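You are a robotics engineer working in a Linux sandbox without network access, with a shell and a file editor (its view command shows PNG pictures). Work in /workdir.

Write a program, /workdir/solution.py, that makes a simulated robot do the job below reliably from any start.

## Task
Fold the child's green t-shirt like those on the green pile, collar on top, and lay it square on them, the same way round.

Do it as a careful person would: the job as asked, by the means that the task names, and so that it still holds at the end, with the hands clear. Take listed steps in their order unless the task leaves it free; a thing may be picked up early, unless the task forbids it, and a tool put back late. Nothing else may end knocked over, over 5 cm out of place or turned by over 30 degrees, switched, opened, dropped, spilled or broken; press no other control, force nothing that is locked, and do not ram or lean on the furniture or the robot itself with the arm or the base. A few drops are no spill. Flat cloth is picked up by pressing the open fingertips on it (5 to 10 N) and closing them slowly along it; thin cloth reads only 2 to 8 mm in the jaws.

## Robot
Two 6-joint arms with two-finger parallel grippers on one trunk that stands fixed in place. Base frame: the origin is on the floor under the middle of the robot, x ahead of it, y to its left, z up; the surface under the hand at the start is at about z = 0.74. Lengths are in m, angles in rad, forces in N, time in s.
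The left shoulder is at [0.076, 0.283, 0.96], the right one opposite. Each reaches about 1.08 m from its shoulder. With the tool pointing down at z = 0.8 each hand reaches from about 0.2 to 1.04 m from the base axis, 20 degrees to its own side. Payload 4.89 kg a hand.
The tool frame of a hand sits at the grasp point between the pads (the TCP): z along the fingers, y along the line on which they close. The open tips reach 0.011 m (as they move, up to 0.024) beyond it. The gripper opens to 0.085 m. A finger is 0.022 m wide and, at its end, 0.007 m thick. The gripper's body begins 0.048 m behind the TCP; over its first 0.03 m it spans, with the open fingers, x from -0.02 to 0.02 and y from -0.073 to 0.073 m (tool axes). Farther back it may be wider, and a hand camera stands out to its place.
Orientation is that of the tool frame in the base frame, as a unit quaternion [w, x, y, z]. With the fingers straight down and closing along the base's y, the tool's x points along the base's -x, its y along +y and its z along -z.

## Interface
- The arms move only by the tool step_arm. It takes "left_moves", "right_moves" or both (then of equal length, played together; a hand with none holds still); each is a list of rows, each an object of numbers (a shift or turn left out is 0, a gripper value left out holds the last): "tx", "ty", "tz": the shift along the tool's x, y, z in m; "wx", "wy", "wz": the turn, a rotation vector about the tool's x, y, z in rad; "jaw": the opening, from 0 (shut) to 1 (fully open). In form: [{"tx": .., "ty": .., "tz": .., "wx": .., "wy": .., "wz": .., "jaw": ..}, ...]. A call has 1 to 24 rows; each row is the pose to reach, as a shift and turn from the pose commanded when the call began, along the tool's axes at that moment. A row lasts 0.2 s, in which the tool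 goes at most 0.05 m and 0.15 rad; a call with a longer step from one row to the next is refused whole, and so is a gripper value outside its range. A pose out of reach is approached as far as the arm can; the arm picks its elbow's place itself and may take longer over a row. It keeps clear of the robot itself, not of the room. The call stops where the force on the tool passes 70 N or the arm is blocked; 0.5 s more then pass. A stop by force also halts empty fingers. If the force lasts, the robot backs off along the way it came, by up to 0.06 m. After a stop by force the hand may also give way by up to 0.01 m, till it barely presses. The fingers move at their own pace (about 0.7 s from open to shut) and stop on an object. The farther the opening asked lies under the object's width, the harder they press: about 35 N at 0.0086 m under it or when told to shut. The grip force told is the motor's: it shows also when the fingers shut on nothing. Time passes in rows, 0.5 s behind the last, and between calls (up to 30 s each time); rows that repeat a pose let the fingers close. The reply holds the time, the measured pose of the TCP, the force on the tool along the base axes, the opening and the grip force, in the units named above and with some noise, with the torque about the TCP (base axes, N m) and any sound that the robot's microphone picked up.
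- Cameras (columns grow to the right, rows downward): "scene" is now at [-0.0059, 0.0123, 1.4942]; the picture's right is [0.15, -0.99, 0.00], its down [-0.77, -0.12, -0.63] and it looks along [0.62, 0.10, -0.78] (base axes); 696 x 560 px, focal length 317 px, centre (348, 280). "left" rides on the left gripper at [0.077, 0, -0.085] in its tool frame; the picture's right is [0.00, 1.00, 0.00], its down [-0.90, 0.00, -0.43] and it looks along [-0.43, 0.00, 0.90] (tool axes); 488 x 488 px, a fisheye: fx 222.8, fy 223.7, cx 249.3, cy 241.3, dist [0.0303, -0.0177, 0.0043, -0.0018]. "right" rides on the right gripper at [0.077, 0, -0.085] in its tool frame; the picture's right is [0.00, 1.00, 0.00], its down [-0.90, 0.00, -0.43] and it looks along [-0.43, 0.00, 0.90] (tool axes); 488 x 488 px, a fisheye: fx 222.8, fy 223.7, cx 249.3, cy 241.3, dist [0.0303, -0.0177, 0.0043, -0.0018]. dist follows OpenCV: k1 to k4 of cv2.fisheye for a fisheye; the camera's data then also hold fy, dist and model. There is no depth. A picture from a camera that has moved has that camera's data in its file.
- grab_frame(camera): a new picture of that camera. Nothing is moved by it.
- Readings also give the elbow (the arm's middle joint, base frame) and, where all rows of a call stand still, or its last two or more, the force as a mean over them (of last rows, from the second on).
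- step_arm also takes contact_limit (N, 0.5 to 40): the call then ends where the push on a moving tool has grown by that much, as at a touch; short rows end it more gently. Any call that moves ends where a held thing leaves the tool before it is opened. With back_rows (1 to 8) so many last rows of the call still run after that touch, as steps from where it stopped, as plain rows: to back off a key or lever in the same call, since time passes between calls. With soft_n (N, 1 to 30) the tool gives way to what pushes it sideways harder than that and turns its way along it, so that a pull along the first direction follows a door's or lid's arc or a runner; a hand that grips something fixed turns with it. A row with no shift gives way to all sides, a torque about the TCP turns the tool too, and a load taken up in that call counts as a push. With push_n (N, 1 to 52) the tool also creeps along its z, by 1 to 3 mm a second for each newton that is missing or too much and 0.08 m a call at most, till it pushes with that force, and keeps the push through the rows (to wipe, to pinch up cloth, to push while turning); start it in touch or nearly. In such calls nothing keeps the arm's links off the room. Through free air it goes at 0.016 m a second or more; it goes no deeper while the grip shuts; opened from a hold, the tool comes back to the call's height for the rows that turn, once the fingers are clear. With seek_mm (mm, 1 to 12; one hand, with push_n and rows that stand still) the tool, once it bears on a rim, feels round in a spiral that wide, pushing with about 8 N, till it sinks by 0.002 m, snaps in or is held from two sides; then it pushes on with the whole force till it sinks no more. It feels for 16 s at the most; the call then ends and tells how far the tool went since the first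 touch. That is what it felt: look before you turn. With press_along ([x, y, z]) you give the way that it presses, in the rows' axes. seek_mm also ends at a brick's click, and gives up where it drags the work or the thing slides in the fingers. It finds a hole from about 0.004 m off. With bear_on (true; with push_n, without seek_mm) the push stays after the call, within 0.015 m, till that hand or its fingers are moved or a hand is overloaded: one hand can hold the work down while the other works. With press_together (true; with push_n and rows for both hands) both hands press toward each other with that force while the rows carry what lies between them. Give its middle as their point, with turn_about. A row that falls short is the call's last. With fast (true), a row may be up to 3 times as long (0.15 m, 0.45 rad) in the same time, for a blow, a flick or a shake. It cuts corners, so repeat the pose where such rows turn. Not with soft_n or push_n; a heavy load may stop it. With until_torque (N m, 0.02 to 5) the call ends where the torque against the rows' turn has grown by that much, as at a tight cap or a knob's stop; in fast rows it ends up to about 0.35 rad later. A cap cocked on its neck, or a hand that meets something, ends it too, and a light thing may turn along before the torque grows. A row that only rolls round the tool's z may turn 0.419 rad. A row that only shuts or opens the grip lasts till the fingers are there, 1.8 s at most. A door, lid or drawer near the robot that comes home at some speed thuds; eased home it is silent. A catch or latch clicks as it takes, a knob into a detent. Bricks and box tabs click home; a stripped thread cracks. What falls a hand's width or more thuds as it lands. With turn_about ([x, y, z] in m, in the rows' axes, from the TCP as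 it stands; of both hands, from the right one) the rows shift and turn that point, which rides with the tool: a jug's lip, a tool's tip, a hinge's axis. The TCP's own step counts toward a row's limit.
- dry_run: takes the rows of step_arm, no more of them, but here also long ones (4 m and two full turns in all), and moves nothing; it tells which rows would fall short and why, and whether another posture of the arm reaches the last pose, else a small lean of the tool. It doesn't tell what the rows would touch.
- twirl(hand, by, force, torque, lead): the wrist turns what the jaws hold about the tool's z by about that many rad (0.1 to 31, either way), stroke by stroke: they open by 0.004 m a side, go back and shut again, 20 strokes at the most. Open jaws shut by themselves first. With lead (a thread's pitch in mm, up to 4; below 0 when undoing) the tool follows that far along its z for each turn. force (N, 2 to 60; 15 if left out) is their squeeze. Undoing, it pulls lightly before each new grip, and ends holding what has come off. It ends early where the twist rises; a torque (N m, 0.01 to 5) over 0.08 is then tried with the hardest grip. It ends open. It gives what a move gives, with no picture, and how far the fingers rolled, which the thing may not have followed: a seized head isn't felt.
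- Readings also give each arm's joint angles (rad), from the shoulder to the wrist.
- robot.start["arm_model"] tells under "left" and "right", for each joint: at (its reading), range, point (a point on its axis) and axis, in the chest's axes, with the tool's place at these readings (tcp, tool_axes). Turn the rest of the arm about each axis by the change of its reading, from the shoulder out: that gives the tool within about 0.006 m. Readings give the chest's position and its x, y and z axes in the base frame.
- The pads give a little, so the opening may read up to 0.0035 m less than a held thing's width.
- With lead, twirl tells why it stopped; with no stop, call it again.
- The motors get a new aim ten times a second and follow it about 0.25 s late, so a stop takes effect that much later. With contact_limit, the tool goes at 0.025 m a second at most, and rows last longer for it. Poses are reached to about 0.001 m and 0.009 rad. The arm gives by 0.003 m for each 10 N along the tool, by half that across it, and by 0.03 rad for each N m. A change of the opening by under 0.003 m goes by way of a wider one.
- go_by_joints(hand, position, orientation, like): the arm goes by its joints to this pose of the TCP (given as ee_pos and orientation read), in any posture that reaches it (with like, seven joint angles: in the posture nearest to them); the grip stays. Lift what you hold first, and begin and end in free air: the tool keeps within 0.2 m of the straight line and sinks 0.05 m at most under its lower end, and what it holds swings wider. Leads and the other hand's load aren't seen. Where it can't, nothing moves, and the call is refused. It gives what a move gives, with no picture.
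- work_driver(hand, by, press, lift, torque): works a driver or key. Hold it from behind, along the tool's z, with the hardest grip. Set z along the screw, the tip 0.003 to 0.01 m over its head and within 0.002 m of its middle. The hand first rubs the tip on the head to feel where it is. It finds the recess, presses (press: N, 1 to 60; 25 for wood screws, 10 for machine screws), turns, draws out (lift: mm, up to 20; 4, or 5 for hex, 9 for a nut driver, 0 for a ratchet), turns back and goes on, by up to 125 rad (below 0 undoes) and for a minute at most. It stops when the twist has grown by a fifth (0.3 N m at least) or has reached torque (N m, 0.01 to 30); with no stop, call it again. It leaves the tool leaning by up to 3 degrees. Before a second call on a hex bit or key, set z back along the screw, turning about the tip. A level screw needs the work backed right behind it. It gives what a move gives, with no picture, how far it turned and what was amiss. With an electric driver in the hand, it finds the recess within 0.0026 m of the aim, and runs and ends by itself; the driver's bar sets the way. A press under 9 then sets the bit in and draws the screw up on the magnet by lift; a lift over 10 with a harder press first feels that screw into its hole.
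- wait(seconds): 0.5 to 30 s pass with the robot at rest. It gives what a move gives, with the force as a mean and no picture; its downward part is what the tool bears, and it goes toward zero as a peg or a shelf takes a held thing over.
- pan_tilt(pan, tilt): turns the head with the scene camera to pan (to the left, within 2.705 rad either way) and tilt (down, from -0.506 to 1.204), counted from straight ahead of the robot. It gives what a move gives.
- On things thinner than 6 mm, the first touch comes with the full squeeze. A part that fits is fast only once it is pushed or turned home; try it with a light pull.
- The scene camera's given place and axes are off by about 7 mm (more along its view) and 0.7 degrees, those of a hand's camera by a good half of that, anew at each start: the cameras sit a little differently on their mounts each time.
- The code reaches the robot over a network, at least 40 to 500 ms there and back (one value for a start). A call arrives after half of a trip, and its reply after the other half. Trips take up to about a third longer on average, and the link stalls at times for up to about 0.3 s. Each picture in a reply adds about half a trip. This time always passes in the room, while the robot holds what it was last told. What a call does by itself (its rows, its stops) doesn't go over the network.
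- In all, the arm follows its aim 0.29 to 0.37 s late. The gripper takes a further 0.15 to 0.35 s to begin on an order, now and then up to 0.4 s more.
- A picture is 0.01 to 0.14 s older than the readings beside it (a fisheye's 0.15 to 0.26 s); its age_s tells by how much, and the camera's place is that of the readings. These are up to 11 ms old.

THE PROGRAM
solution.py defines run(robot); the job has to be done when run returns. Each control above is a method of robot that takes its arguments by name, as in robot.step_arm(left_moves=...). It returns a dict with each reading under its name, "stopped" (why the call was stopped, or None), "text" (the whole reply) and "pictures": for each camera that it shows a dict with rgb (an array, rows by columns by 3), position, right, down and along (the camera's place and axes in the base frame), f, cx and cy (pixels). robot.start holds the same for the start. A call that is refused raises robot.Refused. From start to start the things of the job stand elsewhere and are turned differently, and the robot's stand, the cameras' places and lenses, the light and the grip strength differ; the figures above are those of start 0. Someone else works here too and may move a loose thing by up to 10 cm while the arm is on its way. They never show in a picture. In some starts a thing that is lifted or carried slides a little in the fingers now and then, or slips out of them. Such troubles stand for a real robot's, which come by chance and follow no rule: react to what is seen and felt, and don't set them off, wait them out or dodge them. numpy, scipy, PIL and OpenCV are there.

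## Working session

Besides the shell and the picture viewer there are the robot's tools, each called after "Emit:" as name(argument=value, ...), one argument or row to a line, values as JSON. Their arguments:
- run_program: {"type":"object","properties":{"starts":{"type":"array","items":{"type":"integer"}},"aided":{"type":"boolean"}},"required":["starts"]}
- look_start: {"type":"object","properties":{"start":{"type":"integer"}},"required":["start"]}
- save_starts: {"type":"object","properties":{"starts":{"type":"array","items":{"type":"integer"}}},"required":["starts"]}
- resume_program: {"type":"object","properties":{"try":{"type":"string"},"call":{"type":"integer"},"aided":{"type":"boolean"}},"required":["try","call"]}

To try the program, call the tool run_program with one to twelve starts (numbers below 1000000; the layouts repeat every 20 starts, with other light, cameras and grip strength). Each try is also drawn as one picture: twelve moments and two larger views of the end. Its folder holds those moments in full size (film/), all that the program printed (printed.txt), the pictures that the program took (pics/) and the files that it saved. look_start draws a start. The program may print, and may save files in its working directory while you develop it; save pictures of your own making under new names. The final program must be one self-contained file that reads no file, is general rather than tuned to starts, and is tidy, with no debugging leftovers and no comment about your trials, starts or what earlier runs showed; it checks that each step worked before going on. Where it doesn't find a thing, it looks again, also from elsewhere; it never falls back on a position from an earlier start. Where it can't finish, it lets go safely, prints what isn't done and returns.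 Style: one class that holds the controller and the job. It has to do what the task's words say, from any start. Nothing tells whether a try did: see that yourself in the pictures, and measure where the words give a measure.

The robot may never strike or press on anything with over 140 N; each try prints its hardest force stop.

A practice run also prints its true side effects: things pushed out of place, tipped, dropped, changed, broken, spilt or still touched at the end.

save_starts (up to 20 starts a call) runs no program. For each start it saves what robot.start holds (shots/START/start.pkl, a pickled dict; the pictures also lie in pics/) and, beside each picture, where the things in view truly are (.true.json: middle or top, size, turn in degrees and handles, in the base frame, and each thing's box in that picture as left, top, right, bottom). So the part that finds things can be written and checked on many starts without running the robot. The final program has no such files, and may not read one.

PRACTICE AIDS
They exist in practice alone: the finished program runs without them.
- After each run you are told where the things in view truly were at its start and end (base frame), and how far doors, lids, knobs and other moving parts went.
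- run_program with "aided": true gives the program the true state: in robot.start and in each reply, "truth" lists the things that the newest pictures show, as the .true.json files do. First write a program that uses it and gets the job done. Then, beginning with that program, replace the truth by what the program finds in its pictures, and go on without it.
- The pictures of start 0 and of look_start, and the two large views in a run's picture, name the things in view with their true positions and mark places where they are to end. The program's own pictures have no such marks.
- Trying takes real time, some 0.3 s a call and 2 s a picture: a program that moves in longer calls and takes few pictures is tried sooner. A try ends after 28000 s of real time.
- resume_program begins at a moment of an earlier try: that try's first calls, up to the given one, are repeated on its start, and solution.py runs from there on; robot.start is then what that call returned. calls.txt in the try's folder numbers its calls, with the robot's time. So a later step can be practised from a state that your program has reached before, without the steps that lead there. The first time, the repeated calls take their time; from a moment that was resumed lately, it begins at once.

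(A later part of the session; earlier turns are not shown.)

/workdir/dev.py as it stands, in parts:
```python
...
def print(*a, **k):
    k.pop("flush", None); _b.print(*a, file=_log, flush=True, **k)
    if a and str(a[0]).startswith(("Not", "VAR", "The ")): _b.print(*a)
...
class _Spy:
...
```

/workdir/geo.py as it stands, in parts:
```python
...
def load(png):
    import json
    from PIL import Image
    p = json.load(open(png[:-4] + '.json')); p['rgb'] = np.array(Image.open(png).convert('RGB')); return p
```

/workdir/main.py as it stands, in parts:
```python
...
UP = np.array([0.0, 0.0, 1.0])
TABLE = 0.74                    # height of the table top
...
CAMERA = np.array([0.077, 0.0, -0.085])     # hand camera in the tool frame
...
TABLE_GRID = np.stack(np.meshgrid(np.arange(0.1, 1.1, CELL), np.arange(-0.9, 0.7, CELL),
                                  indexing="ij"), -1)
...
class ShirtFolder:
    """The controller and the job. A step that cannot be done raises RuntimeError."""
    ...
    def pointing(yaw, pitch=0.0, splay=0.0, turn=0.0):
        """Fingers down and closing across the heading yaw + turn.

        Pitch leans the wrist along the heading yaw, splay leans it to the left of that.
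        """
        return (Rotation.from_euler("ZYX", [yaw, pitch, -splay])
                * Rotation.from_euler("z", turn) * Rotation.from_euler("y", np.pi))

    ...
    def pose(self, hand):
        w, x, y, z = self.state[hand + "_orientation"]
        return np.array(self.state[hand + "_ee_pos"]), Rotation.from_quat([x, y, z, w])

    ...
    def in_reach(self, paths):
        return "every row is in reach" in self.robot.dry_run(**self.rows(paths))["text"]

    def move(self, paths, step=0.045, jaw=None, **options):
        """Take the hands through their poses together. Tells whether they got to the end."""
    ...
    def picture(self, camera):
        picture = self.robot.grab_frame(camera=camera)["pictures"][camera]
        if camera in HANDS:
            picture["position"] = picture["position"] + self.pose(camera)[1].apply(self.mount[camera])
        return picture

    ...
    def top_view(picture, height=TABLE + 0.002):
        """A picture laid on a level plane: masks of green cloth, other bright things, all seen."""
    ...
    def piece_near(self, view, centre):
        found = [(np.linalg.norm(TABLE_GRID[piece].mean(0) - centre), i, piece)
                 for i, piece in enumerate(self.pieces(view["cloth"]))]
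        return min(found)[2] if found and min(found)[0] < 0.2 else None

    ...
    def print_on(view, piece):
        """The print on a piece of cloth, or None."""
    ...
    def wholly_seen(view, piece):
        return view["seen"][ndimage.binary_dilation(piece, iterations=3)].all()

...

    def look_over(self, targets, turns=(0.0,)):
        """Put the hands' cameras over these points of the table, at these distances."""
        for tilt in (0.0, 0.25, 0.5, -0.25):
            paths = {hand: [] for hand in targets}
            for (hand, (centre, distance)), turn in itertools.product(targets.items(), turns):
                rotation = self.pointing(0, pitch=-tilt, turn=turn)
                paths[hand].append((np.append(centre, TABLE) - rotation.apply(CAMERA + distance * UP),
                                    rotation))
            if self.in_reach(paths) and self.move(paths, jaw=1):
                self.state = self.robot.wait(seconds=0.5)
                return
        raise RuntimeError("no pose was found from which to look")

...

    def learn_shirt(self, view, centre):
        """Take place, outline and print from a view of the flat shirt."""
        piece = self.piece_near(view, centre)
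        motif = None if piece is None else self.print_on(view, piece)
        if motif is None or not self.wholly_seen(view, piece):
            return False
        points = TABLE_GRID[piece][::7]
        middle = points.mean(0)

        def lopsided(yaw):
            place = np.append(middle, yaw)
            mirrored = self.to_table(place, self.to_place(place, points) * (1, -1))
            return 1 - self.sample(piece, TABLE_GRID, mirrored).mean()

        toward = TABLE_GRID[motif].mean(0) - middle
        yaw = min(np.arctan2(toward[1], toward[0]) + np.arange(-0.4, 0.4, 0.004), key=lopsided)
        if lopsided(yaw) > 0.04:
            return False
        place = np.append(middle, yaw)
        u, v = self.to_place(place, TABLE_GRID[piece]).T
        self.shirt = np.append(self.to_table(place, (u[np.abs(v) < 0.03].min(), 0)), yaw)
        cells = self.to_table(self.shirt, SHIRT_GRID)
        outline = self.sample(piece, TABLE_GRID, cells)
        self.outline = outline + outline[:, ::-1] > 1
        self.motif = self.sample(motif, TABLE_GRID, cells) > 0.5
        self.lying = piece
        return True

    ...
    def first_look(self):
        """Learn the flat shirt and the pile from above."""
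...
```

Emit:
run_program(
  starts=[212,214,215,216,219,224,227,230,218,211],
  aided=true,
)

```text
start 212: the program crashed; ended at 1 s after 4 calls; force stops 0; side effects: none; picture: runs/022_start212/film.png
truly, at the start (base frame, m): green t-shirt middle [0.458, 0.01, 0.742], its own corners (two of the hem, then the upper outer ends) [[0.219, 0.166, 0.742], [0.235, -0.167, 0.742], [0.585, -0.236, 0.743], [0.561, 0.268, 0.743]], the middle of its top edge [0.661, 0.02, 0.742], 100% lying open; folded green t-shirt middle [0.35, -0.45, 0.771], turned -89.0 degrees; folded green t-shirt middle [0.36, -0.446, 0.75], turned -91.0 degrees; short divider middle [0.47, 0.548, 0.761], turned 0.0 degrees
truly, at the end (base frame, m): green t-shirt middle [0.458, 0.01, 0.742], its own corners (two of the hem, then the upper outer ends) [[0.219, 0.166, 0.742], [0.235, -0.167, 0.742], [0.585, -0.236, 0.743], [0.561, 0.268, 0.743]], the middle of its top edge [0.661, 0.02, 0.742], 100% lying open; folded green t-shirt middle [0.35, -0.45, 0.771], turned -89.0 degrees; folded green t-shirt middle [0.36, -0.446, 0.75], turned -91.0 degrees; short divider middle [0.47, 0.548, 0.761], turned 0.0 degrees
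Traceback (most recent call last):
  File "solution.py", line 697, in run
    f = ShirtFolder(_Spy(robot)); f.first_look(); print("mount", f.mount)
                                  ~~~~~~~~~~~~^^
  File "solution.py", line 684, in g
    r = f(self, *a, **k)
  File "solution.py", line 421, in first_look
    self.true_cameras({"left": (shirt, 0.46), "right": (pile, 0.38)})
    ~~~~~~~~~~~~~~~~~^^^^^^^^^^^^^^^^^^^^^^^^^^^^^^^^^^^^^^^^^^^^^^^^
  File "solution.py", line 287, in true_cameras
    self.look_over(targets, turns)
    ~~~~~~~~~~~~~~^^^^^^^^^^^^^^^^
  File "solution.py", line 281, in look_over
    raise RuntimeError("no pose was found from which to look")
RuntimeError: no pose was found from which to look

start 214: the program crashed; ended at 2 s after 4 calls; force stops 0; side effects: none; picture: runs/022_start214/film.png
truly, at the start (base frame, m): green t-shirt middle [0.599, 0.085, 0.742], its own corners (two of the hem, then the upper outer ends) [[0.362, 0.244, 0.742], [0.373, -0.088, 0.742], [0.722, -0.163, 0.743], [0.706, 0.341, 0.743]], the middle of its top edge [0.802, 0.092, 0.742], 100% lying open; folded green t-shirt middle [0.5, -0.35, 0.771], turned -89.0 degrees; folded green t-shirt middle [0.51, -0.346, 0.75], turned -91.0 degrees; short divider middle [0.62, 0.648, 0.761], turned 0.0 degrees
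truly, at the end (base frame, m): green t-shirt middle [0.599, 0.085, 0.742], its own corners (two of the hem, then the upper outer ends) [[0.362, 0.244, 0.742], [0.373, -0.088, 0.742], [0.722, -0.163, 0.743], [0.706, 0.341, 0.743]], the middle of its top edge [0.802, 0.092, 0.742], 100% lying open; folded green t-shirt middle [0.5, -0.35, 0.771], turned -89.0 degrees; folded green t-shirt middle [0.51, -0.346, 0.75], turned -91.0 degrees; short divider middle [0.62, 0.648, 0.761], turned 0.0 degrees
Traceback (most recent call last):
  File "solution.py", line 697, in run
    f = ShirtFolder(_Spy(robot)); f.first_look(); print("mount", f.mount)
                                  ~~~~~~~~~~~~^^
  File "solution.py", line 684, in g
    r = f(self, *a, **k)
  File "solution.py", line 421, in first_look
    self.true_cameras({"left": (shirt, 0.46), "right": (pile, 0.38)})
    ~~~~~~~~~~~~~~~~~^^^^^^^^^^^^^^^^^^^^^^^^^^^^^^^^^^^^^^^^^^^^^^^^
  File "solution.py", line 287, in true_cameras
    self.look_over(targets, turns)
    ~~~~~~~~~~~~~~^^^^^^^^^^^^^^^^
  File "solution.py", line 281, in look_over
    raise RuntimeError("no pose was found from which to look")
RuntimeError: no pose was found from which to look

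start 215: the program crashed; ended at 0 s after 4 calls; force stops 0; side effects: none; picture: runs/022_start215/film.png
truly, at the start (base frame, m): green t-shirt middle [0.531, 0.01, 0.742], its own corners (two of the hem, then the upper outer ends) [[0.298, 0.175, 0.742], [0.301, -0.158, 0.742], [0.648, -0.241, 0.743], [0.644, 0.263, 0.743]], the middle of its top edge [0.734, 0.011, 0.742], 100% lying open; folded green t-shirt middle [0.35, -0.4, 0.771], turned -89.0 degrees; short divider middle [0.47, 0.598, 0.761], turned 0.0 degrees; folded green t-shirt middle [0.36, -0.396, 0.75], turned -91.0 degrees; divider holder middle [0.47, 0.62, 0.747], turned 0.0 degrees; long divider middle [0.47, 0.645, 0.761], turned 0.0 degrees
truly, at the end (base frame, m): green t-shirt middle [0.531, 0.01, 0.742], its own corners (two of the hem, then the upper outer ends) [[0.298, 0.175, 0.742], [0.301, -0.158, 0.742], [0.648, -0.241, 0.743], [0.644, 0.263, 0.743]], the middle of its top edge [0.734, 0.011, 0.742], 100% lying open; folded green t-shirt middle [0.35, -0.4, 0.771], turned -89.0 degrees; short divider middle [0.47, 0.598, 0.761], turned 0.0 degrees; folded green t-shirt middle [0.36, -0.396, 0.75], turned -91.0 degrees; divider holder middle [0.47, 0.62, 0.747], turned 0.0 degrees; long divider middle [0.47, 0.645, 0.761], turned 0.0 degrees
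Traceback (most recent call last):
  File "solution.py", line 697, in run
    f = ShirtFolder(_Spy(robot)); f.first_look(); print("mount", f.mount)
                                  ~~~~~~~~~~~~^^
  File "solution.py", line 684, in g
    r = f(self, *a, **k)
  File "solution.py", line 421, in first_look
    self.true_cameras({"left": (shirt, 0.46), "right": (pile, 0.38)})
    ~~~~~~~~~~~~~~~~~^^^^^^^^^^^^^^^^^^^^^^^^^^^^^^^^^^^^^^^^^^^^^^^^
  File "solution.py", line 287, in true_cameras
    self.look_over(targets, turns)
    ~~~~~~~~~~~~~~^^^^^^^^^^^^^^^^
  File "solution.py", line 281, in look_over
    raise RuntimeError("no pose was found from which to look")
RuntimeError: no pose was found from which to look

start 216: the program crashed; ended at 1 s after 4 calls; force stops 0; side effects: none; picture: runs/022_start216/film.png
truly, at the start (base frame, m): green t-shirt middle [0.511, 0.04, 0.742], its own corners (two of the hem, then the upper outer ends) [[0.263, 0.181, 0.742], [0.299, -0.15, 0.742], [0.652, -0.199, 0.743], [0.598, 0.303, 0.743]], the middle of its top edge [0.713, 0.061, 0.742], 100% lying open; folded green t-shirt middle [0.4, -0.4, 0.771], turned -89.0 degrees; folded green t-shirt middle [0.41, -0.396, 0.75], turned -91.0 degrees; short divider middle [0.52, 0.598, 0.761], turned 0.0 degrees; divider holder middle [0.52, 0.62, 0.747], turned 0.0 degrees; long divider middle [0.52, 0.645, 0.761], turned 0.0 degrees
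truly, at the end (base frame, m): green t-shirt middle [0.511, 0.04, 0.742], its own corners (two of the hem, then the upper outer ends) [[0.263, 0.181, 0.742], [0.299, -0.15, 0.742], [0.652, -0.199, 0.743], [0.598, 0.303, 0.743]], the middle of its top edge [0.713, 0.061, 0.742], 100% lying open; folded green t-shirt middle [0.4, -0.4, 0.771], turned -89.0 degrees; folded green t-shirt middle [0.41, -0.396, 0.75], turned -91.0 degrees; short divider middle [0.52, 0.598, 0.761], turned 0.0 degrees; divider holder middle [0.52, 0.62, 0.747], turned 0.0 degrees; long divider middle [0.52, 0.645, 0.761], turned 0.0 degrees
Traceback (most recent call last):
  File "solution.py", line 697, in run
    f = ShirtFolder(_Spy(robot)); f.first_look(); print("mount", f.mount)
                                  ~~~~~~~~~~~~^^
  File "solution.py", line 684, in g
    r = f(self, *a, **k)
  File "solution.py", line 421, in first_look
    self.true_cameras({"left": (shirt, 0.46), "right": (pile, 0.38)})
    ~~~~~~~~~~~~~~~~~^^^^^^^^^^^^^^^^^^^^^^^^^^^^^^^^^^^^^^^^^^^^^^^^
  File "solution.py", line 287, in true_cameras
    self.look_over(targets, turns)
    ~~~~~~~~~~~~~~^^^^^^^^^^^^^^^^
  File "solution.py", line 281, in look_over
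    raise RuntimeError("no pose was found from which to look")
RuntimeError: no pose was found from which to look

start 219: the program crashed; ended at 1 s after 4 calls; force stops 0; side effects: none; picture: runs/022_start219/film.png
truly, at the start (base frame, m): green t-shirt middle [0.509, 0.007, 0.742], its own corners (two of the hem, then the upper outer ends) [[0.277, 0.172, 0.742], [0.279, -0.161, 0.742], [0.625, -0.245, 0.743], [0.623, 0.26, 0.743]], the middle of its top edge [0.712, 0.008, 0.742], 100% lying open; folded green t-shirt middle [0.35, -0.4, 0.771], turned -89.0 degrees; folded green t-shirt middle [0.36, -0.396, 0.75], turned -91.0 degrees
truly, at the end (base frame, m): green t-shirt middle [0.509, 0.007, 0.742], its own corners (two of the hem, then the upper outer ends) [[0.277, 0.172, 0.742], [0.279, -0.161, 0.742], [0.625, -0.245, 0.743], [0.623, 0.26, 0.743]], the middle of its top edge [0.712, 0.008, 0.742], 100% lying open; folded green t-shirt middle [0.35, -0.4, 0.771], turned -89.0 degrees; folded green t-shirt middle [0.36, -0.396, 0.75], turned -91.0 degrees
Traceback (most recent call last):
  File "solution.py", line 697, in run
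    f = ShirtFolder(_Spy(robot)); f.first_look(); print("mount", f.mount)
                                  ~~~~~~~~~~~~^^
  File "solution.py", line 684, in g
    r = f(self, *a, **k)
  File "solution.py", line 421, in first_look
    self.true_cameras({"left": (shirt, 0.46), "right": (pile, 0.38)})
    ~~~~~~~~~~~~~~~~~^^^^^^^^^^^^^^^^^^^^^^^^^^^^^^^^^^^^^^^^^^^^^^^^
  File "solution.py", line 287, in true_cameras
    self.look_over(targets, turns)
    ~~~~~~~~~~~~~~^^^^^^^^^^^^^^^^
  File "solution.py", line 281, in look_over
    raise RuntimeError("no pose was found from which to look")
RuntimeError: no pose was found from which to look

start 224: the program crashed; ended at 1 s after 4 calls; force stops 0; side effects: none; picture: runs/022_start224/film.png
truly, at the start (base frame, m): green t-shirt middle [0.613, -0.026, 0.742], its own corners (two of the hem, then the upper outer ends) [[0.374, 0.129, 0.742], [0.39, -0.204, 0.742], [0.739, -0.273, 0.743], [0.716, 0.231, 0.743]], the middle of its top edge [0.816, -0.017, 0.742], 100% lying open; folded green t-shirt middle [0.45, -0.45, 0.771], turned -89.0 degrees; folded green t-shirt middle [0.46, -0.445, 0.75], turned -91.0 degrees; short divider middle [0.57, 0.548, 0.761], turned 0.0 degrees
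truly, at the end (base frame, m): green t-shirt middle [0.613, -0.026, 0.742], its own corners (two of the hem, then the upper outer ends) [[0.374, 0.129, 0.742], [0.39, -0.204, 0.742], [0.739, -0.273, 0.743], [0.716, 0.231, 0.743]], the middle of its top edge [0.816, -0.017, 0.742], 100% lying open; folded green t-shirt middle [0.45, -0.45, 0.771], turned -89.0 degrees; folded green t-shirt middle [0.46, -0.445, 0.75], turned -91.0 degrees; short divider middle [0.57, 0.548, 0.761], turned 0.0 degrees
Traceback (most recent call last):
  File "solution.py", line 697, in run
    f = ShirtFolder(_Spy(robot)); f.first_look(); print("mount", f.mount)
                                  ~~~~~~~~~~~~^^
  File "solution.py", line 684, in g
    r = f(self, *a, **k)
  File "solution.py", line 421, in first_look
    self.true_cameras({"left": (shirt, 0.46), "right": (pile, 0.38)})
    ~~~~~~~~~~~~~~~~~^^^^^^^^^^^^^^^^^^^^^^^^^^^^^^^^^^^^^^^^^^^^^^^^
  File "solution.py", line 287, in true_cameras
    self.look_over(targets, turns)
    ~~~~~~~~~~~~~~^^^^^^^^^^^^^^^^
  File "solution.py", line 281, in look_over
    raise RuntimeError("no pose was found from which to look")
RuntimeError: no pose was found from which to look

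start 227: the program crashed; ended at 2 s after 4 calls; force stops 0; side effects: none; picture: runs/022_start227/film.png
truly, at the start (base frame, m): green t-shirt middle [0.609, 0.144, 0.742], its own corners (two of the hem, then the upper outer ends) [[0.398, 0.336, 0.742], [0.36, 0.005, 0.742], [0.694, -0.119, 0.743], [0.752, 0.382, 0.743]], the middle of its top edge [0.811, 0.121, 0.742], 100% lying open; folded green t-shirt middle [0.45, -0.3, 0.771], turned -89.0 degrees; folded green t-shirt middle [0.46, -0.296, 0.75], turned -91.0 degrees; short divider middle [0.57, 0.698, 0.761], turned 0.0 degrees
truly, at the end (base frame, m): green t-shirt middle [0.609, 0.144, 0.742], its own corners (two of the hem, then the upper outer ends) [[0.398, 0.336, 0.742], [0.36, 0.005, 0.742], [0.694, -0.119, 0.743], [0.752, 0.382, 0.743]], the middle of its top edge [0.811, 0.121, 0.742], 100% lying open; folded green t-shirt middle [0.45, -0.3, 0.771], turned -89.0 degrees; folded green t-shirt middle [0.46, -0.296, 0.75], turned -91.0 degrees; short divider middle [0.57, 0.698, 0.761], turned 0.0 degrees
Traceback (most recent call last):
  File "solution.py", line 697, in run
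    f = ShirtFolder(_Spy(robot)); f.first_look(); print("mount", f.mount)
                                  ~~~~~~~~~~~~^^
  File "solution.py", line 684, in g
    r = f(self, *a, **k)
  File "solution.py", line 421, in first_look
    self.true_cameras({"left": (shirt, 0.46), "right": (pile, 0.38)})
    ~~~~~~~~~~~~~~~~~^^^^^^^^^^^^^^^^^^^^^^^^^^^^^^^^^^^^^^^^^^^^^^^^
  File "solution.py", line 287, in true_cameras
    self.look_over(targets, turns)
    ~~~~~~~~~~~~~~^^^^^^^^^^^^^^^^
  File "solution.py", line 281, in look_over
    raise RuntimeError("no pose was found from which to look")
RuntimeError: no pose was found from which to look

start 230: the program crashed; ended at 1 s after 4 calls; force stops 0; side effects: none; picture: runs/022_start230/film.png
truly, at the start (base frame, m): green t-shirt middle [0.642, 0.077, 0.742], its own corners (two of the hem, then the upper outer ends) [[0.385, 0.2, 0.742], [0.444, -0.128, 0.742], [0.8, -0.151, 0.743], [0.71, 0.346, 0.743]], the middle of its top edge [0.842, 0.113, 0.742], 100% lying open; folded green t-shirt middle [0.5, -0.35, 0.771], turned -89.0 degrees; folded green t-shirt middle [0.51, -0.346, 0.75], turned -91.0 degrees; short divider middle [0.62, 0.648, 0.761], turned 0.0 degrees
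truly, at the end (base frame, m): green t-shirt middle [0.642, 0.077, 0.742], its own corners (two of the hem, then the upper outer ends) [[0.385, 0.2, 0.742], [0.444, -0.128, 0.742], [0.8, -0.151, 0.743], [0.71, 0.346, 0.743]], the middle of its top edge [0.842, 0.113, 0.742], 100% lying open; folded green t-shirt middle [0.5, -0.35, 0.771], turned -89.0 degrees; folded green t-shirt middle [0.51, -0.346, 0.75], turned -91.0 degrees; short divider middle [0.62, 0.648, 0.761], turned 0.0 degrees
Traceback (most recent call last):
  File "solution.py", line 697, in run
    f = ShirtFolder(_Spy(robot)); f.first_look(); print("mount", f.mount)
                                  ~~~~~~~~~~~~^^
  File "solution.py", line 684, in g
    r = f(self, *a, **k)
  File "solution.py", line 421, in first_look
    self.true_cameras({"left": (shirt, 0.46), "right": (pile, 0.38)})
    ~~~~~~~~~~~~~~~~~^^^^^^^^^^^^^^^^^^^^^^^^^^^^^^^^^^^^^^^^^^^^^^^^
  File "solution.py", line 287, in true_cameras
    self.look_over(targets, turns)
    ~~~~~~~~~~~~~~^^^^^^^^^^^^^^^^
  File "solution.py", line 281, in look_over
    raise RuntimeError("no pose was found from which to look")
RuntimeError: no pose was found from which to look

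start 218: the program crashed; ended at 0 s after 4 calls; force stops 0; side effects: none; picture: runs/022_start218/film.png
truly, at the start (base frame, m): green t-shirt middle [0.5, -0.074, 0.742], its own corners (two of the hem, then the upper outer ends) [[0.272, 0.096, 0.742], [0.266, -0.237, 0.742], [0.61, -0.328, 0.743], [0.619, 0.176, 0.743]], the middle of its top edge [0.703, -0.078, 0.742], 100% lying open; folded green t-shirt middle [0.4, -0.5, 0.771], turned -89.0 degrees; folded green t-shirt middle [0.41, -0.496, 0.75], turned -91.0 degrees
truly, at the end (base frame, m): green t-shirt middle [0.5, -0.074, 0.742], its own corners (two of the hem, then the upper outer ends) [[0.272, 0.096, 0.742], [0.266, -0.237, 0.742], [0.61, -0.328, 0.743], [0.619, 0.176, 0.743]], the middle of its top edge [0.703, -0.078, 0.742], 100% lying open; folded green t-shirt middle [0.4, -0.5, 0.771], turned -89.0 degrees; folded green t-shirt middle [0.41, -0.496, 0.75], turned -91.0 degrees
Traceback (most recent call last):
  File "solution.py", line 697, in run
    f = ShirtFolder(_Spy(robot)); f.first_look(); print("mount", f.mount)
                                  ~~~~~~~~~~~~^^
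  File "solution.py", line 684, in g
    r = f(self, *a, **k)
  File "solution.py", line 421, in first_look
    self.true_cameras({"left": (shirt, 0.46), "right": (pile, 0.38)})
    ~~~~~~~~~~~~~~~~~^^^^^^^^^^^^^^^^^^^^^^^^^^^^^^^^^^^^^^^^^^^^^^^^
  File "solution.py", line 287, in true_cameras
    self.look_over(targets, turns)
    ~~~~~~~~~~~~~~^^^^^^^^^^^^^^^^
  File "solution.py", line 281, in look_over
    raise RuntimeError("no pose was found from which to look")
RuntimeError: no pose was found from which to look

start 211: the program crashed; ended at 1 s after 4 calls; force stops 0; side effects: none; picture: runs/022_start211/film.png
truly, at the start (base frame, m): green t-shirt middle [0.473, 0.063, 0.742], its own corners (two of the hem, then the upper outer ends) [[0.279, 0.272, 0.742], [0.213, -0.054, 0.742], [0.535, -0.207, 0.743], [0.636, 0.287, 0.743]], the middle of its top edge [0.672, 0.022, 0.742], 100% lying open; folded green t-shirt middle [0.35, -0.4, 0.771], turned -89.0 degrees; folded green t-shirt middle [0.36, -0.396, 0.75], turned -91.0 degrees; short divider middle [0.47, 0.598, 0.761], turned 0.0 degrees
truly, at the end (base frame, m): green t-shirt middle [0.473, 0.063, 0.742], its own corners (two of the hem, then the upper outer ends) [[0.279, 0.272, 0.742], [0.213, -0.054, 0.742], [0.535, -0.207, 0.743], [0.636, 0.287, 0.743]], the middle of its top edge [0.672, 0.022, 0.742], 100% lying open; folded green t-shirt middle [0.35, -0.4, 0.771], turned -89.0 degrees; folded green t-shirt middle [0.36, -0.396, 0.75], turned -91.0 degrees; short divider middle [0.47, 0.598, 0.761], turned 0.0 degrees
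Traceback (most recent call last):
  File "solution.py", line 697, in run
    f = ShirtFolder(_Spy(robot)); f.first_look(); print("mount", f.mount)
                                  ~~~~~~~~~~~~^^
  File "solution.py", line 684, in g
    r = f(self, *a, **k)
  File "solution.py", line 421, in first_look
    self.true_cameras({"left": (shirt, 0.46), "right": (pile, 0.38)})
    ~~~~~~~~~~~~~~~~~^^^^^^^^^^^^^^^^^^^^^^^^^^^^^^^^^^^^^^^^^^^^^^^^
  File "solution.py", line 287, in true_cameras
    self.look_over(targets, turns)
    ~~~~~~~~~~~~~~^^^^^^^^^^^^^^^^
  File "solution.py", line 281, in look_over
    raise RuntimeError("no pose was found from which to look")
RuntimeError: no pose was found from which to look
```

```bash
cd /workdir && cat runs/022_start212/log.txt runs/022_start230/log.txt | cut -c1-300; python - <<'EOF'
import pickle
s=pickle.load(open('/workdir/shots/0/start.pkl','rb'))
print(str(s['arm_model']['right'])[:1100])
EOF
```

```text
>> first_look []
   #1 dry left hand would fall short: row 3 (row 3: joint 6 at its end (1 is at the shoulder); short by 0.045 m and 0.64 / right hand would fall short: row 3 (row 3: joint 6 at its end (1 is at the shoulder); short by 0.043 m and 0.6
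   #2 dry left hand would fall short: row 3 (row 3: joint 6 at its end (1 is at the shoulder); short by 0.056 m and 0.80 / right hand would fall short: row 3 (row 3: joint 6 at its end (1 is at the shoulder); short by 0.067 m and 0.9
   #3 dry left hand would fall short: row 3 (row 3: joint 6 at its end (1 is at the shoulder); short by 0.07 m and 1.012 / right hand would fall short: row 1, 2, 3 (row 1: the arm would meet the robot's body; short by 0.038 m and 0.0
   #4 dry left hand would fall short: row 3 (row 3: joint 6 at its end (1 is at the shoulder); short by 0.037 m and 0.52 / right hand would fall short: row 3 (row 3: joint 6 at its end (1 is at the shoulder); short by 0.032 m and 0.4
>> first_look []
   #1 dry left hand would fall short: row 3 (row 3: joint 6 at its end (1 is at the shoulder); short by 0.03 m and 0.419 / right hand would fall short: row 3 (row 3: joint 6 at its end (1 is at the shoulder); short by 0.018 m and 0.2
   #2 dry left hand would fall short: row 3 (row 3: joint 6 at its end (1 is at the shoulder); short by 0.036 m and 0.52 / right hand would fall short: row 3 (row 3: joint 6 at its end (1 is at the shoulder); short by 0.022 m and 0.2
   #3 dry left hand would fall short: row 3 (row 3: joint 6 at its end (1 is at the shoulder); short by 0.042 m and 0.61 / right hand would fall short: row 3 (row 3: joint 6 at its end (1 is at the shoulder); short by 0.03 m and 0.43
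   #4 dry left hand would fall short: row 1, 2, 3 (row 1: joint 3 at its end (1 is at the shoulder); short by 0.028 m an / right hand would fall short: row 3 (row 3: joint 6 at its end (1 is at the shoulder); short by 0.015 m and 0.1
{'at': [0.27157, 0.14539, 0.0, 1.72159, 1.86715, 1.5708, 0.2714], 'range': [[-2.96706, 2.96706], [-1.65806, 1.95477], [0.0, 0.0], [0.03491, 2.86234], [-1.15192, 4.76475], [-2.96706, 2.96706], [-3.05433, 3.05433]], 'point': [[0.06, -0.42, 0.0], [0.023, -0.2871, 0.0], [0.023, -0.2871, 0.0], [0.1174, -0.3968, 0.4205], [0.4786, -0.2962, 0.3061], [0.4446, -0.1739, 0.3061], [0.5409, -0.147, 0.2061]], 'axis': [[0.0, 0.0, 1.0], [-0.2682, 0.9634, 0.0], [0.0, 0.0, 0.0], [-0.2682, 0.9634, 0.0], [0.2682, -0.9634, 0.0], [-0.9634, -0.2682, -0.0002], [0.0002, 0.0001, -1.0]], 'slides': [False, False, False, False, False, False, False], 'tcp': [0.5409, -0.147, 0.0641], 'tool_axes': [[-1.0, -0.0001, -0.0002], [-0.0001, 1.0, 0.0001], [0.0002, 0.0001, -1.0]]}
```

```bash
cd /workdir && python - <<'EOF'
s = open('main.py').read()
def rep(a, b):
    global s
    assert s.count(a) == 1, (s.count(a), a)
    s = s.replace(a, b)
i, j = s.index("    def look_over("), s.index("    def learn_shirt(")
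s = s[:i] + '''    def hover(self, targets, rotations):
        """Put the hands' cameras over points of the table, at a distance each, if in reach."""
        paths = {hand: [(np.append(centre, TABLE) - rotation.apply(CAMERA + distance * UP), rotation)
                        for rotation in rotations]
                 for hand, (centre, distance) in targets.items()}
        if not (self.in_reach(paths) and self.move(paths, jaw=1)):
            return False
        self.state = self.robot.wait(seconds=0.5)
        return True

    def look_over(self, targets):
        if not any(self.hover(targets, [self.pointing(0, pitch)]) for pitch in (0.0, -0.25, -0.5, 0.25)):
            raise RuntimeError("no pose was found from which to look")

    def true_cameras(self, targets):
        """Find how far the hands' cameras sit off: turned round, each errs the other way."""
        seen = {hand: [] for hand in targets}
        for turn in (np.pi / 2, -np.pi / 2):
            if not self.hover(targets, [self.pointing(0), self.pointing(0, turn=turn)]):
                return
            for hand, (centre, _) in targets.items():
                view = self.top_view(self.picture(hand))
                piece = self.piece_near(view, centre)
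                motif = None if piece is None else self.print_on(view, piece)
                if motif is not None and self.wholly_seen(view, motif):
                    seen[hand].append(np.append(TABLE_GRID[motif].mean(0), 0))
        for hand, points in seen.items():
            if len(points) == 2 and np.linalg.norm(points[0] - points[1]) < 0.04:
                self.mount[hand] = self.pose(hand)[1].inv().apply(points[0] - points[1]) / 2

''' + s[j:]
rep('''"right": (pile, 0.38)})
        for _ in range(4):''', '''"right": (pile + (0, 0.08), 0.38)})
        for _ in range(4):''')
open('main.py','w').write(s)
EOF
cat > e11.py <<'EOF'

def run(robot):
    f = ShirtFolder(_Spy(robot))
    try: f.first_look()
    except RuntimeError as e: print("Not", e)
    print("mount", f.mount)
EOF
cat main.py dev.py e11.py > solution.py
```

```text
(no output)
```

Emit:
run_program(
  starts=[212,214,219,230],
  aided=true,
)

```text
start 212: the program ran to its end; ended at 24 s after 20 calls; force stops 0; side effects: none; picture: runs/023_start212/film.png
truly, at the start (base frame, m): green t-shirt middle [0.458, 0.01, 0.742], its own corners (two of the hem, then the upper outer ends) [[0.219, 0.166, 0.742], [0.235, -0.167, 0.742], [0.585, -0.236, 0.743], [0.561, 0.268, 0.743]], the middle of its top edge [0.661, 0.02, 0.742], 100% lying open; folded green t-shirt middle [0.35, -0.45, 0.771], turned -89.0 degrees; folded green t-shirt middle [0.36, -0.446, 0.75], turned -91.0 degrees; short divider middle [0.47, 0.548, 0.761], turned 0.0 degrees
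truly, at the end (base frame, m): green t-shirt middle [0.458, 0.01, 0.742], its own corners (two of the hem, then the upper outer ends) [[0.219, 0.166, 0.742], [0.235, -0.167, 0.742], [0.585, -0.236, 0.743], [0.561, 0.268, 0.743]], the middle of its top edge [0.661, 0.02, 0.742], 100% lying open; folded green t-shirt middle [0.35, -0.45, 0.771], turned -89.0 degrees; folded green t-shirt middle [0.36, -0.446, 0.75], turned -91.0 degrees

start 214: the program ran to its end; ended at 31 s after 20 calls; force stops 0; side effects: none; picture: runs/023_start214/film.png
truly, at the start (base frame, m): green t-shirt middle [0.599, 0.085, 0.742], its own corners (two of the hem, then the upper outer ends) [[0.362, 0.244, 0.742], [0.373, -0.088, 0.742], [0.722, -0.163, 0.743], [0.706, 0.341, 0.743]], the middle of its top edge [0.802, 0.092, 0.742], 100% lying open; folded green t-shirt middle [0.5, -0.35, 0.771], turned -89.0 degrees; folded green t-shirt middle [0.51, -0.346, 0.75], turned -91.0 degrees; short divider middle [0.62, 0.648, 0.761], turned 0.0 degrees
truly, at the end (base frame, m): green t-shirt middle [0.599, 0.085, 0.742], its own corners (two of the hem, then the upper outer ends) [[0.362, 0.244, 0.742], [0.373, -0.088, 0.742], [0.722, -0.163, 0.743], [0.706, 0.341, 0.743]], the middle of its top edge [0.802, 0.092, 0.742], 100% lying open; folded green t-shirt middle [0.5, -0.35, 0.771], turned -89.0 degrees; folded green t-shirt middle [0.51, -0.346, 0.75], turned -91.0 degrees

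start 219: the program ran to its end; ended at 28 s after 20 calls; force stops 0; side effects: none; picture: runs/023_start219/film.png
truly, at the start (base frame, m): green t-shirt middle [0.509, 0.007, 0.742], its own corners (two of the hem, then the upper outer ends) [[0.277, 0.172, 0.742], [0.279, -0.161, 0.742], [0.625, -0.245, 0.743], [0.623, 0.26, 0.743]], the middle of its top edge [0.712, 0.008, 0.742], 100% lying open; folded green t-shirt middle [0.35, -0.4, 0.771], turned -89.0 degrees; folded green t-shirt middle [0.36, -0.396, 0.75], turned -91.0 degrees
truly, at the end (base frame, m): green t-shirt middle [0.509, 0.007, 0.742], its own corners (two of the hem, then the upper outer ends) [[0.277, 0.172, 0.742], [0.279, -0.161, 0.742], [0.625, -0.245, 0.743], [0.623, 0.26, 0.743]], the middle of its top edge [0.712, 0.008, 0.742], 100% lying open; folded green t-shirt middle [0.35, -0.4, 0.771], turned -89.0 degrees; folded green t-shirt middle [0.36, -0.396, 0.75], turned -91.0 degrees

start 230: the program ran to its end; ended at 28 s after 20 calls; force stops 0; side effects: none; picture: runs/023_start230/film.png
truly, at the start (base frame, m): green t-shirt middle [0.642, 0.077, 0.742], its own corners (two of the hem, then the upper outer ends) [[0.385, 0.2, 0.742], [0.444, -0.128, 0.742], [0.8, -0.151, 0.743], [0.71, 0.346, 0.743]], the middle of its top edge [0.842, 0.113, 0.742], 100% lying open; folded green t-shirt middle [0.5, -0.35, 0.771], turned -89.0 degrees; folded green t-shirt middle [0.51, -0.346, 0.75], turned -91.0 degrees; short divider middle [0.62, 0.648, 0.761], turned 0.0 degrees
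truly, at the end (base frame, m): green t-shirt middle [0.642, 0.077, 0.742], its own corners (two of the hem, then the upper outer ends) [[0.385, 0.2, 0.742], [0.444, -0.128, 0.742], [0.8, -0.151, 0.743], [0.71, 0.346, 0.743]], the middle of its top edge [0.842, 0.113, 0.742], 100% lying open; folded green t-shirt middle [0.5, -0.35, 0.771], turned -89.0 degrees; folded green t-shirt middle [0.51, -0.346, 0.75], turned -91.0 degrees
```

```bash
cd /workdir; ls; ls runs | tail -8; python est.py 023; grep mount runs/023*/log.txt; wc -l main.py dev.py
```

```text
base.py
dev.py
e1.py
e10.py
e11.py
e2.py
e3.py
e4.py
e5.py
e6.py
e7.py
e8.py
e8b.py
e9.py
ends.py
est.py
fin.py
gap.py
geo.py
hem.py
lib2.py
lib3.py
main.py
main_v1.py
main_v2.py
main_v3.py
met.py
mont.py
pics
replay.py
replay2.py
runs
shots
solution.py
start0
stats.py
tmpl.py
tpile.py
tspot.py
tv.py
tvis.py
v.py
var.py
022_start219
022_start224
022_start227
022_start230
023_start212
023_start214
023_start219
023_start230
023_start212 hem v +0.0000 mid v +0.0006 u -0.0027 yaw +0.002 | pile -0.0028 +0.0018 yaw 0.043 size 0.213 0.178 top 0.781
023_start214 hem v -0.0018 mid v -0.0023 u -0.0004 yaw -0.002 | pile -0.0025 -0.0005 yaw 0.039 size 0.213 0.179 top 0.787
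023_start219 hem v -0.0015 mid v -0.0027 u -0.0020 yaw -0.006 | pile -0.0023 +0.0004 yaw 0.031 size 0.212 0.178 top 0.773
023_start230 hem v +0.0024 mid v +0.0006 u -0.0012 yaw -0.008 | pile -0.0038 +0.0008 yaw 0.039 size 0.212 0.178 top 0.774
[-0.0002 -0.001  -0.0016 -0.0034 -0.0028  0.0006  0.0383  0.2124  0.1786  0.7788]
[0.0017 0.0016 0.0009 0.004  0.0006 0.0008 0.0044 0.0007 0.0005 0.0053]
runs/023_start212/log.txt:mount {'left': array([-0.0021,  0.004 ,  0.    ]), 'right': array([-0.0007,  0.0061, -0.    ])}
runs/023_start214/log.txt:mount {'left': array([-0.0036,  0.006 , -0.    ]), 'right': array([-0.0051,  0.0064,  0.    ])}
runs/023_start219/log.txt:mount {'left': array([-0.0003,  0.0068,  0.    ]), 'right': array([-0.0003,  0.0006, -0.    ])}
runs/023_start230/log.txt:mount {'left': array([-0.002 ,  0.0045,  0.    ]), 'right': array([-0.0057, -0.0035, -0.    ])}
  648 main.py
   47 dev.py
  695 total
```

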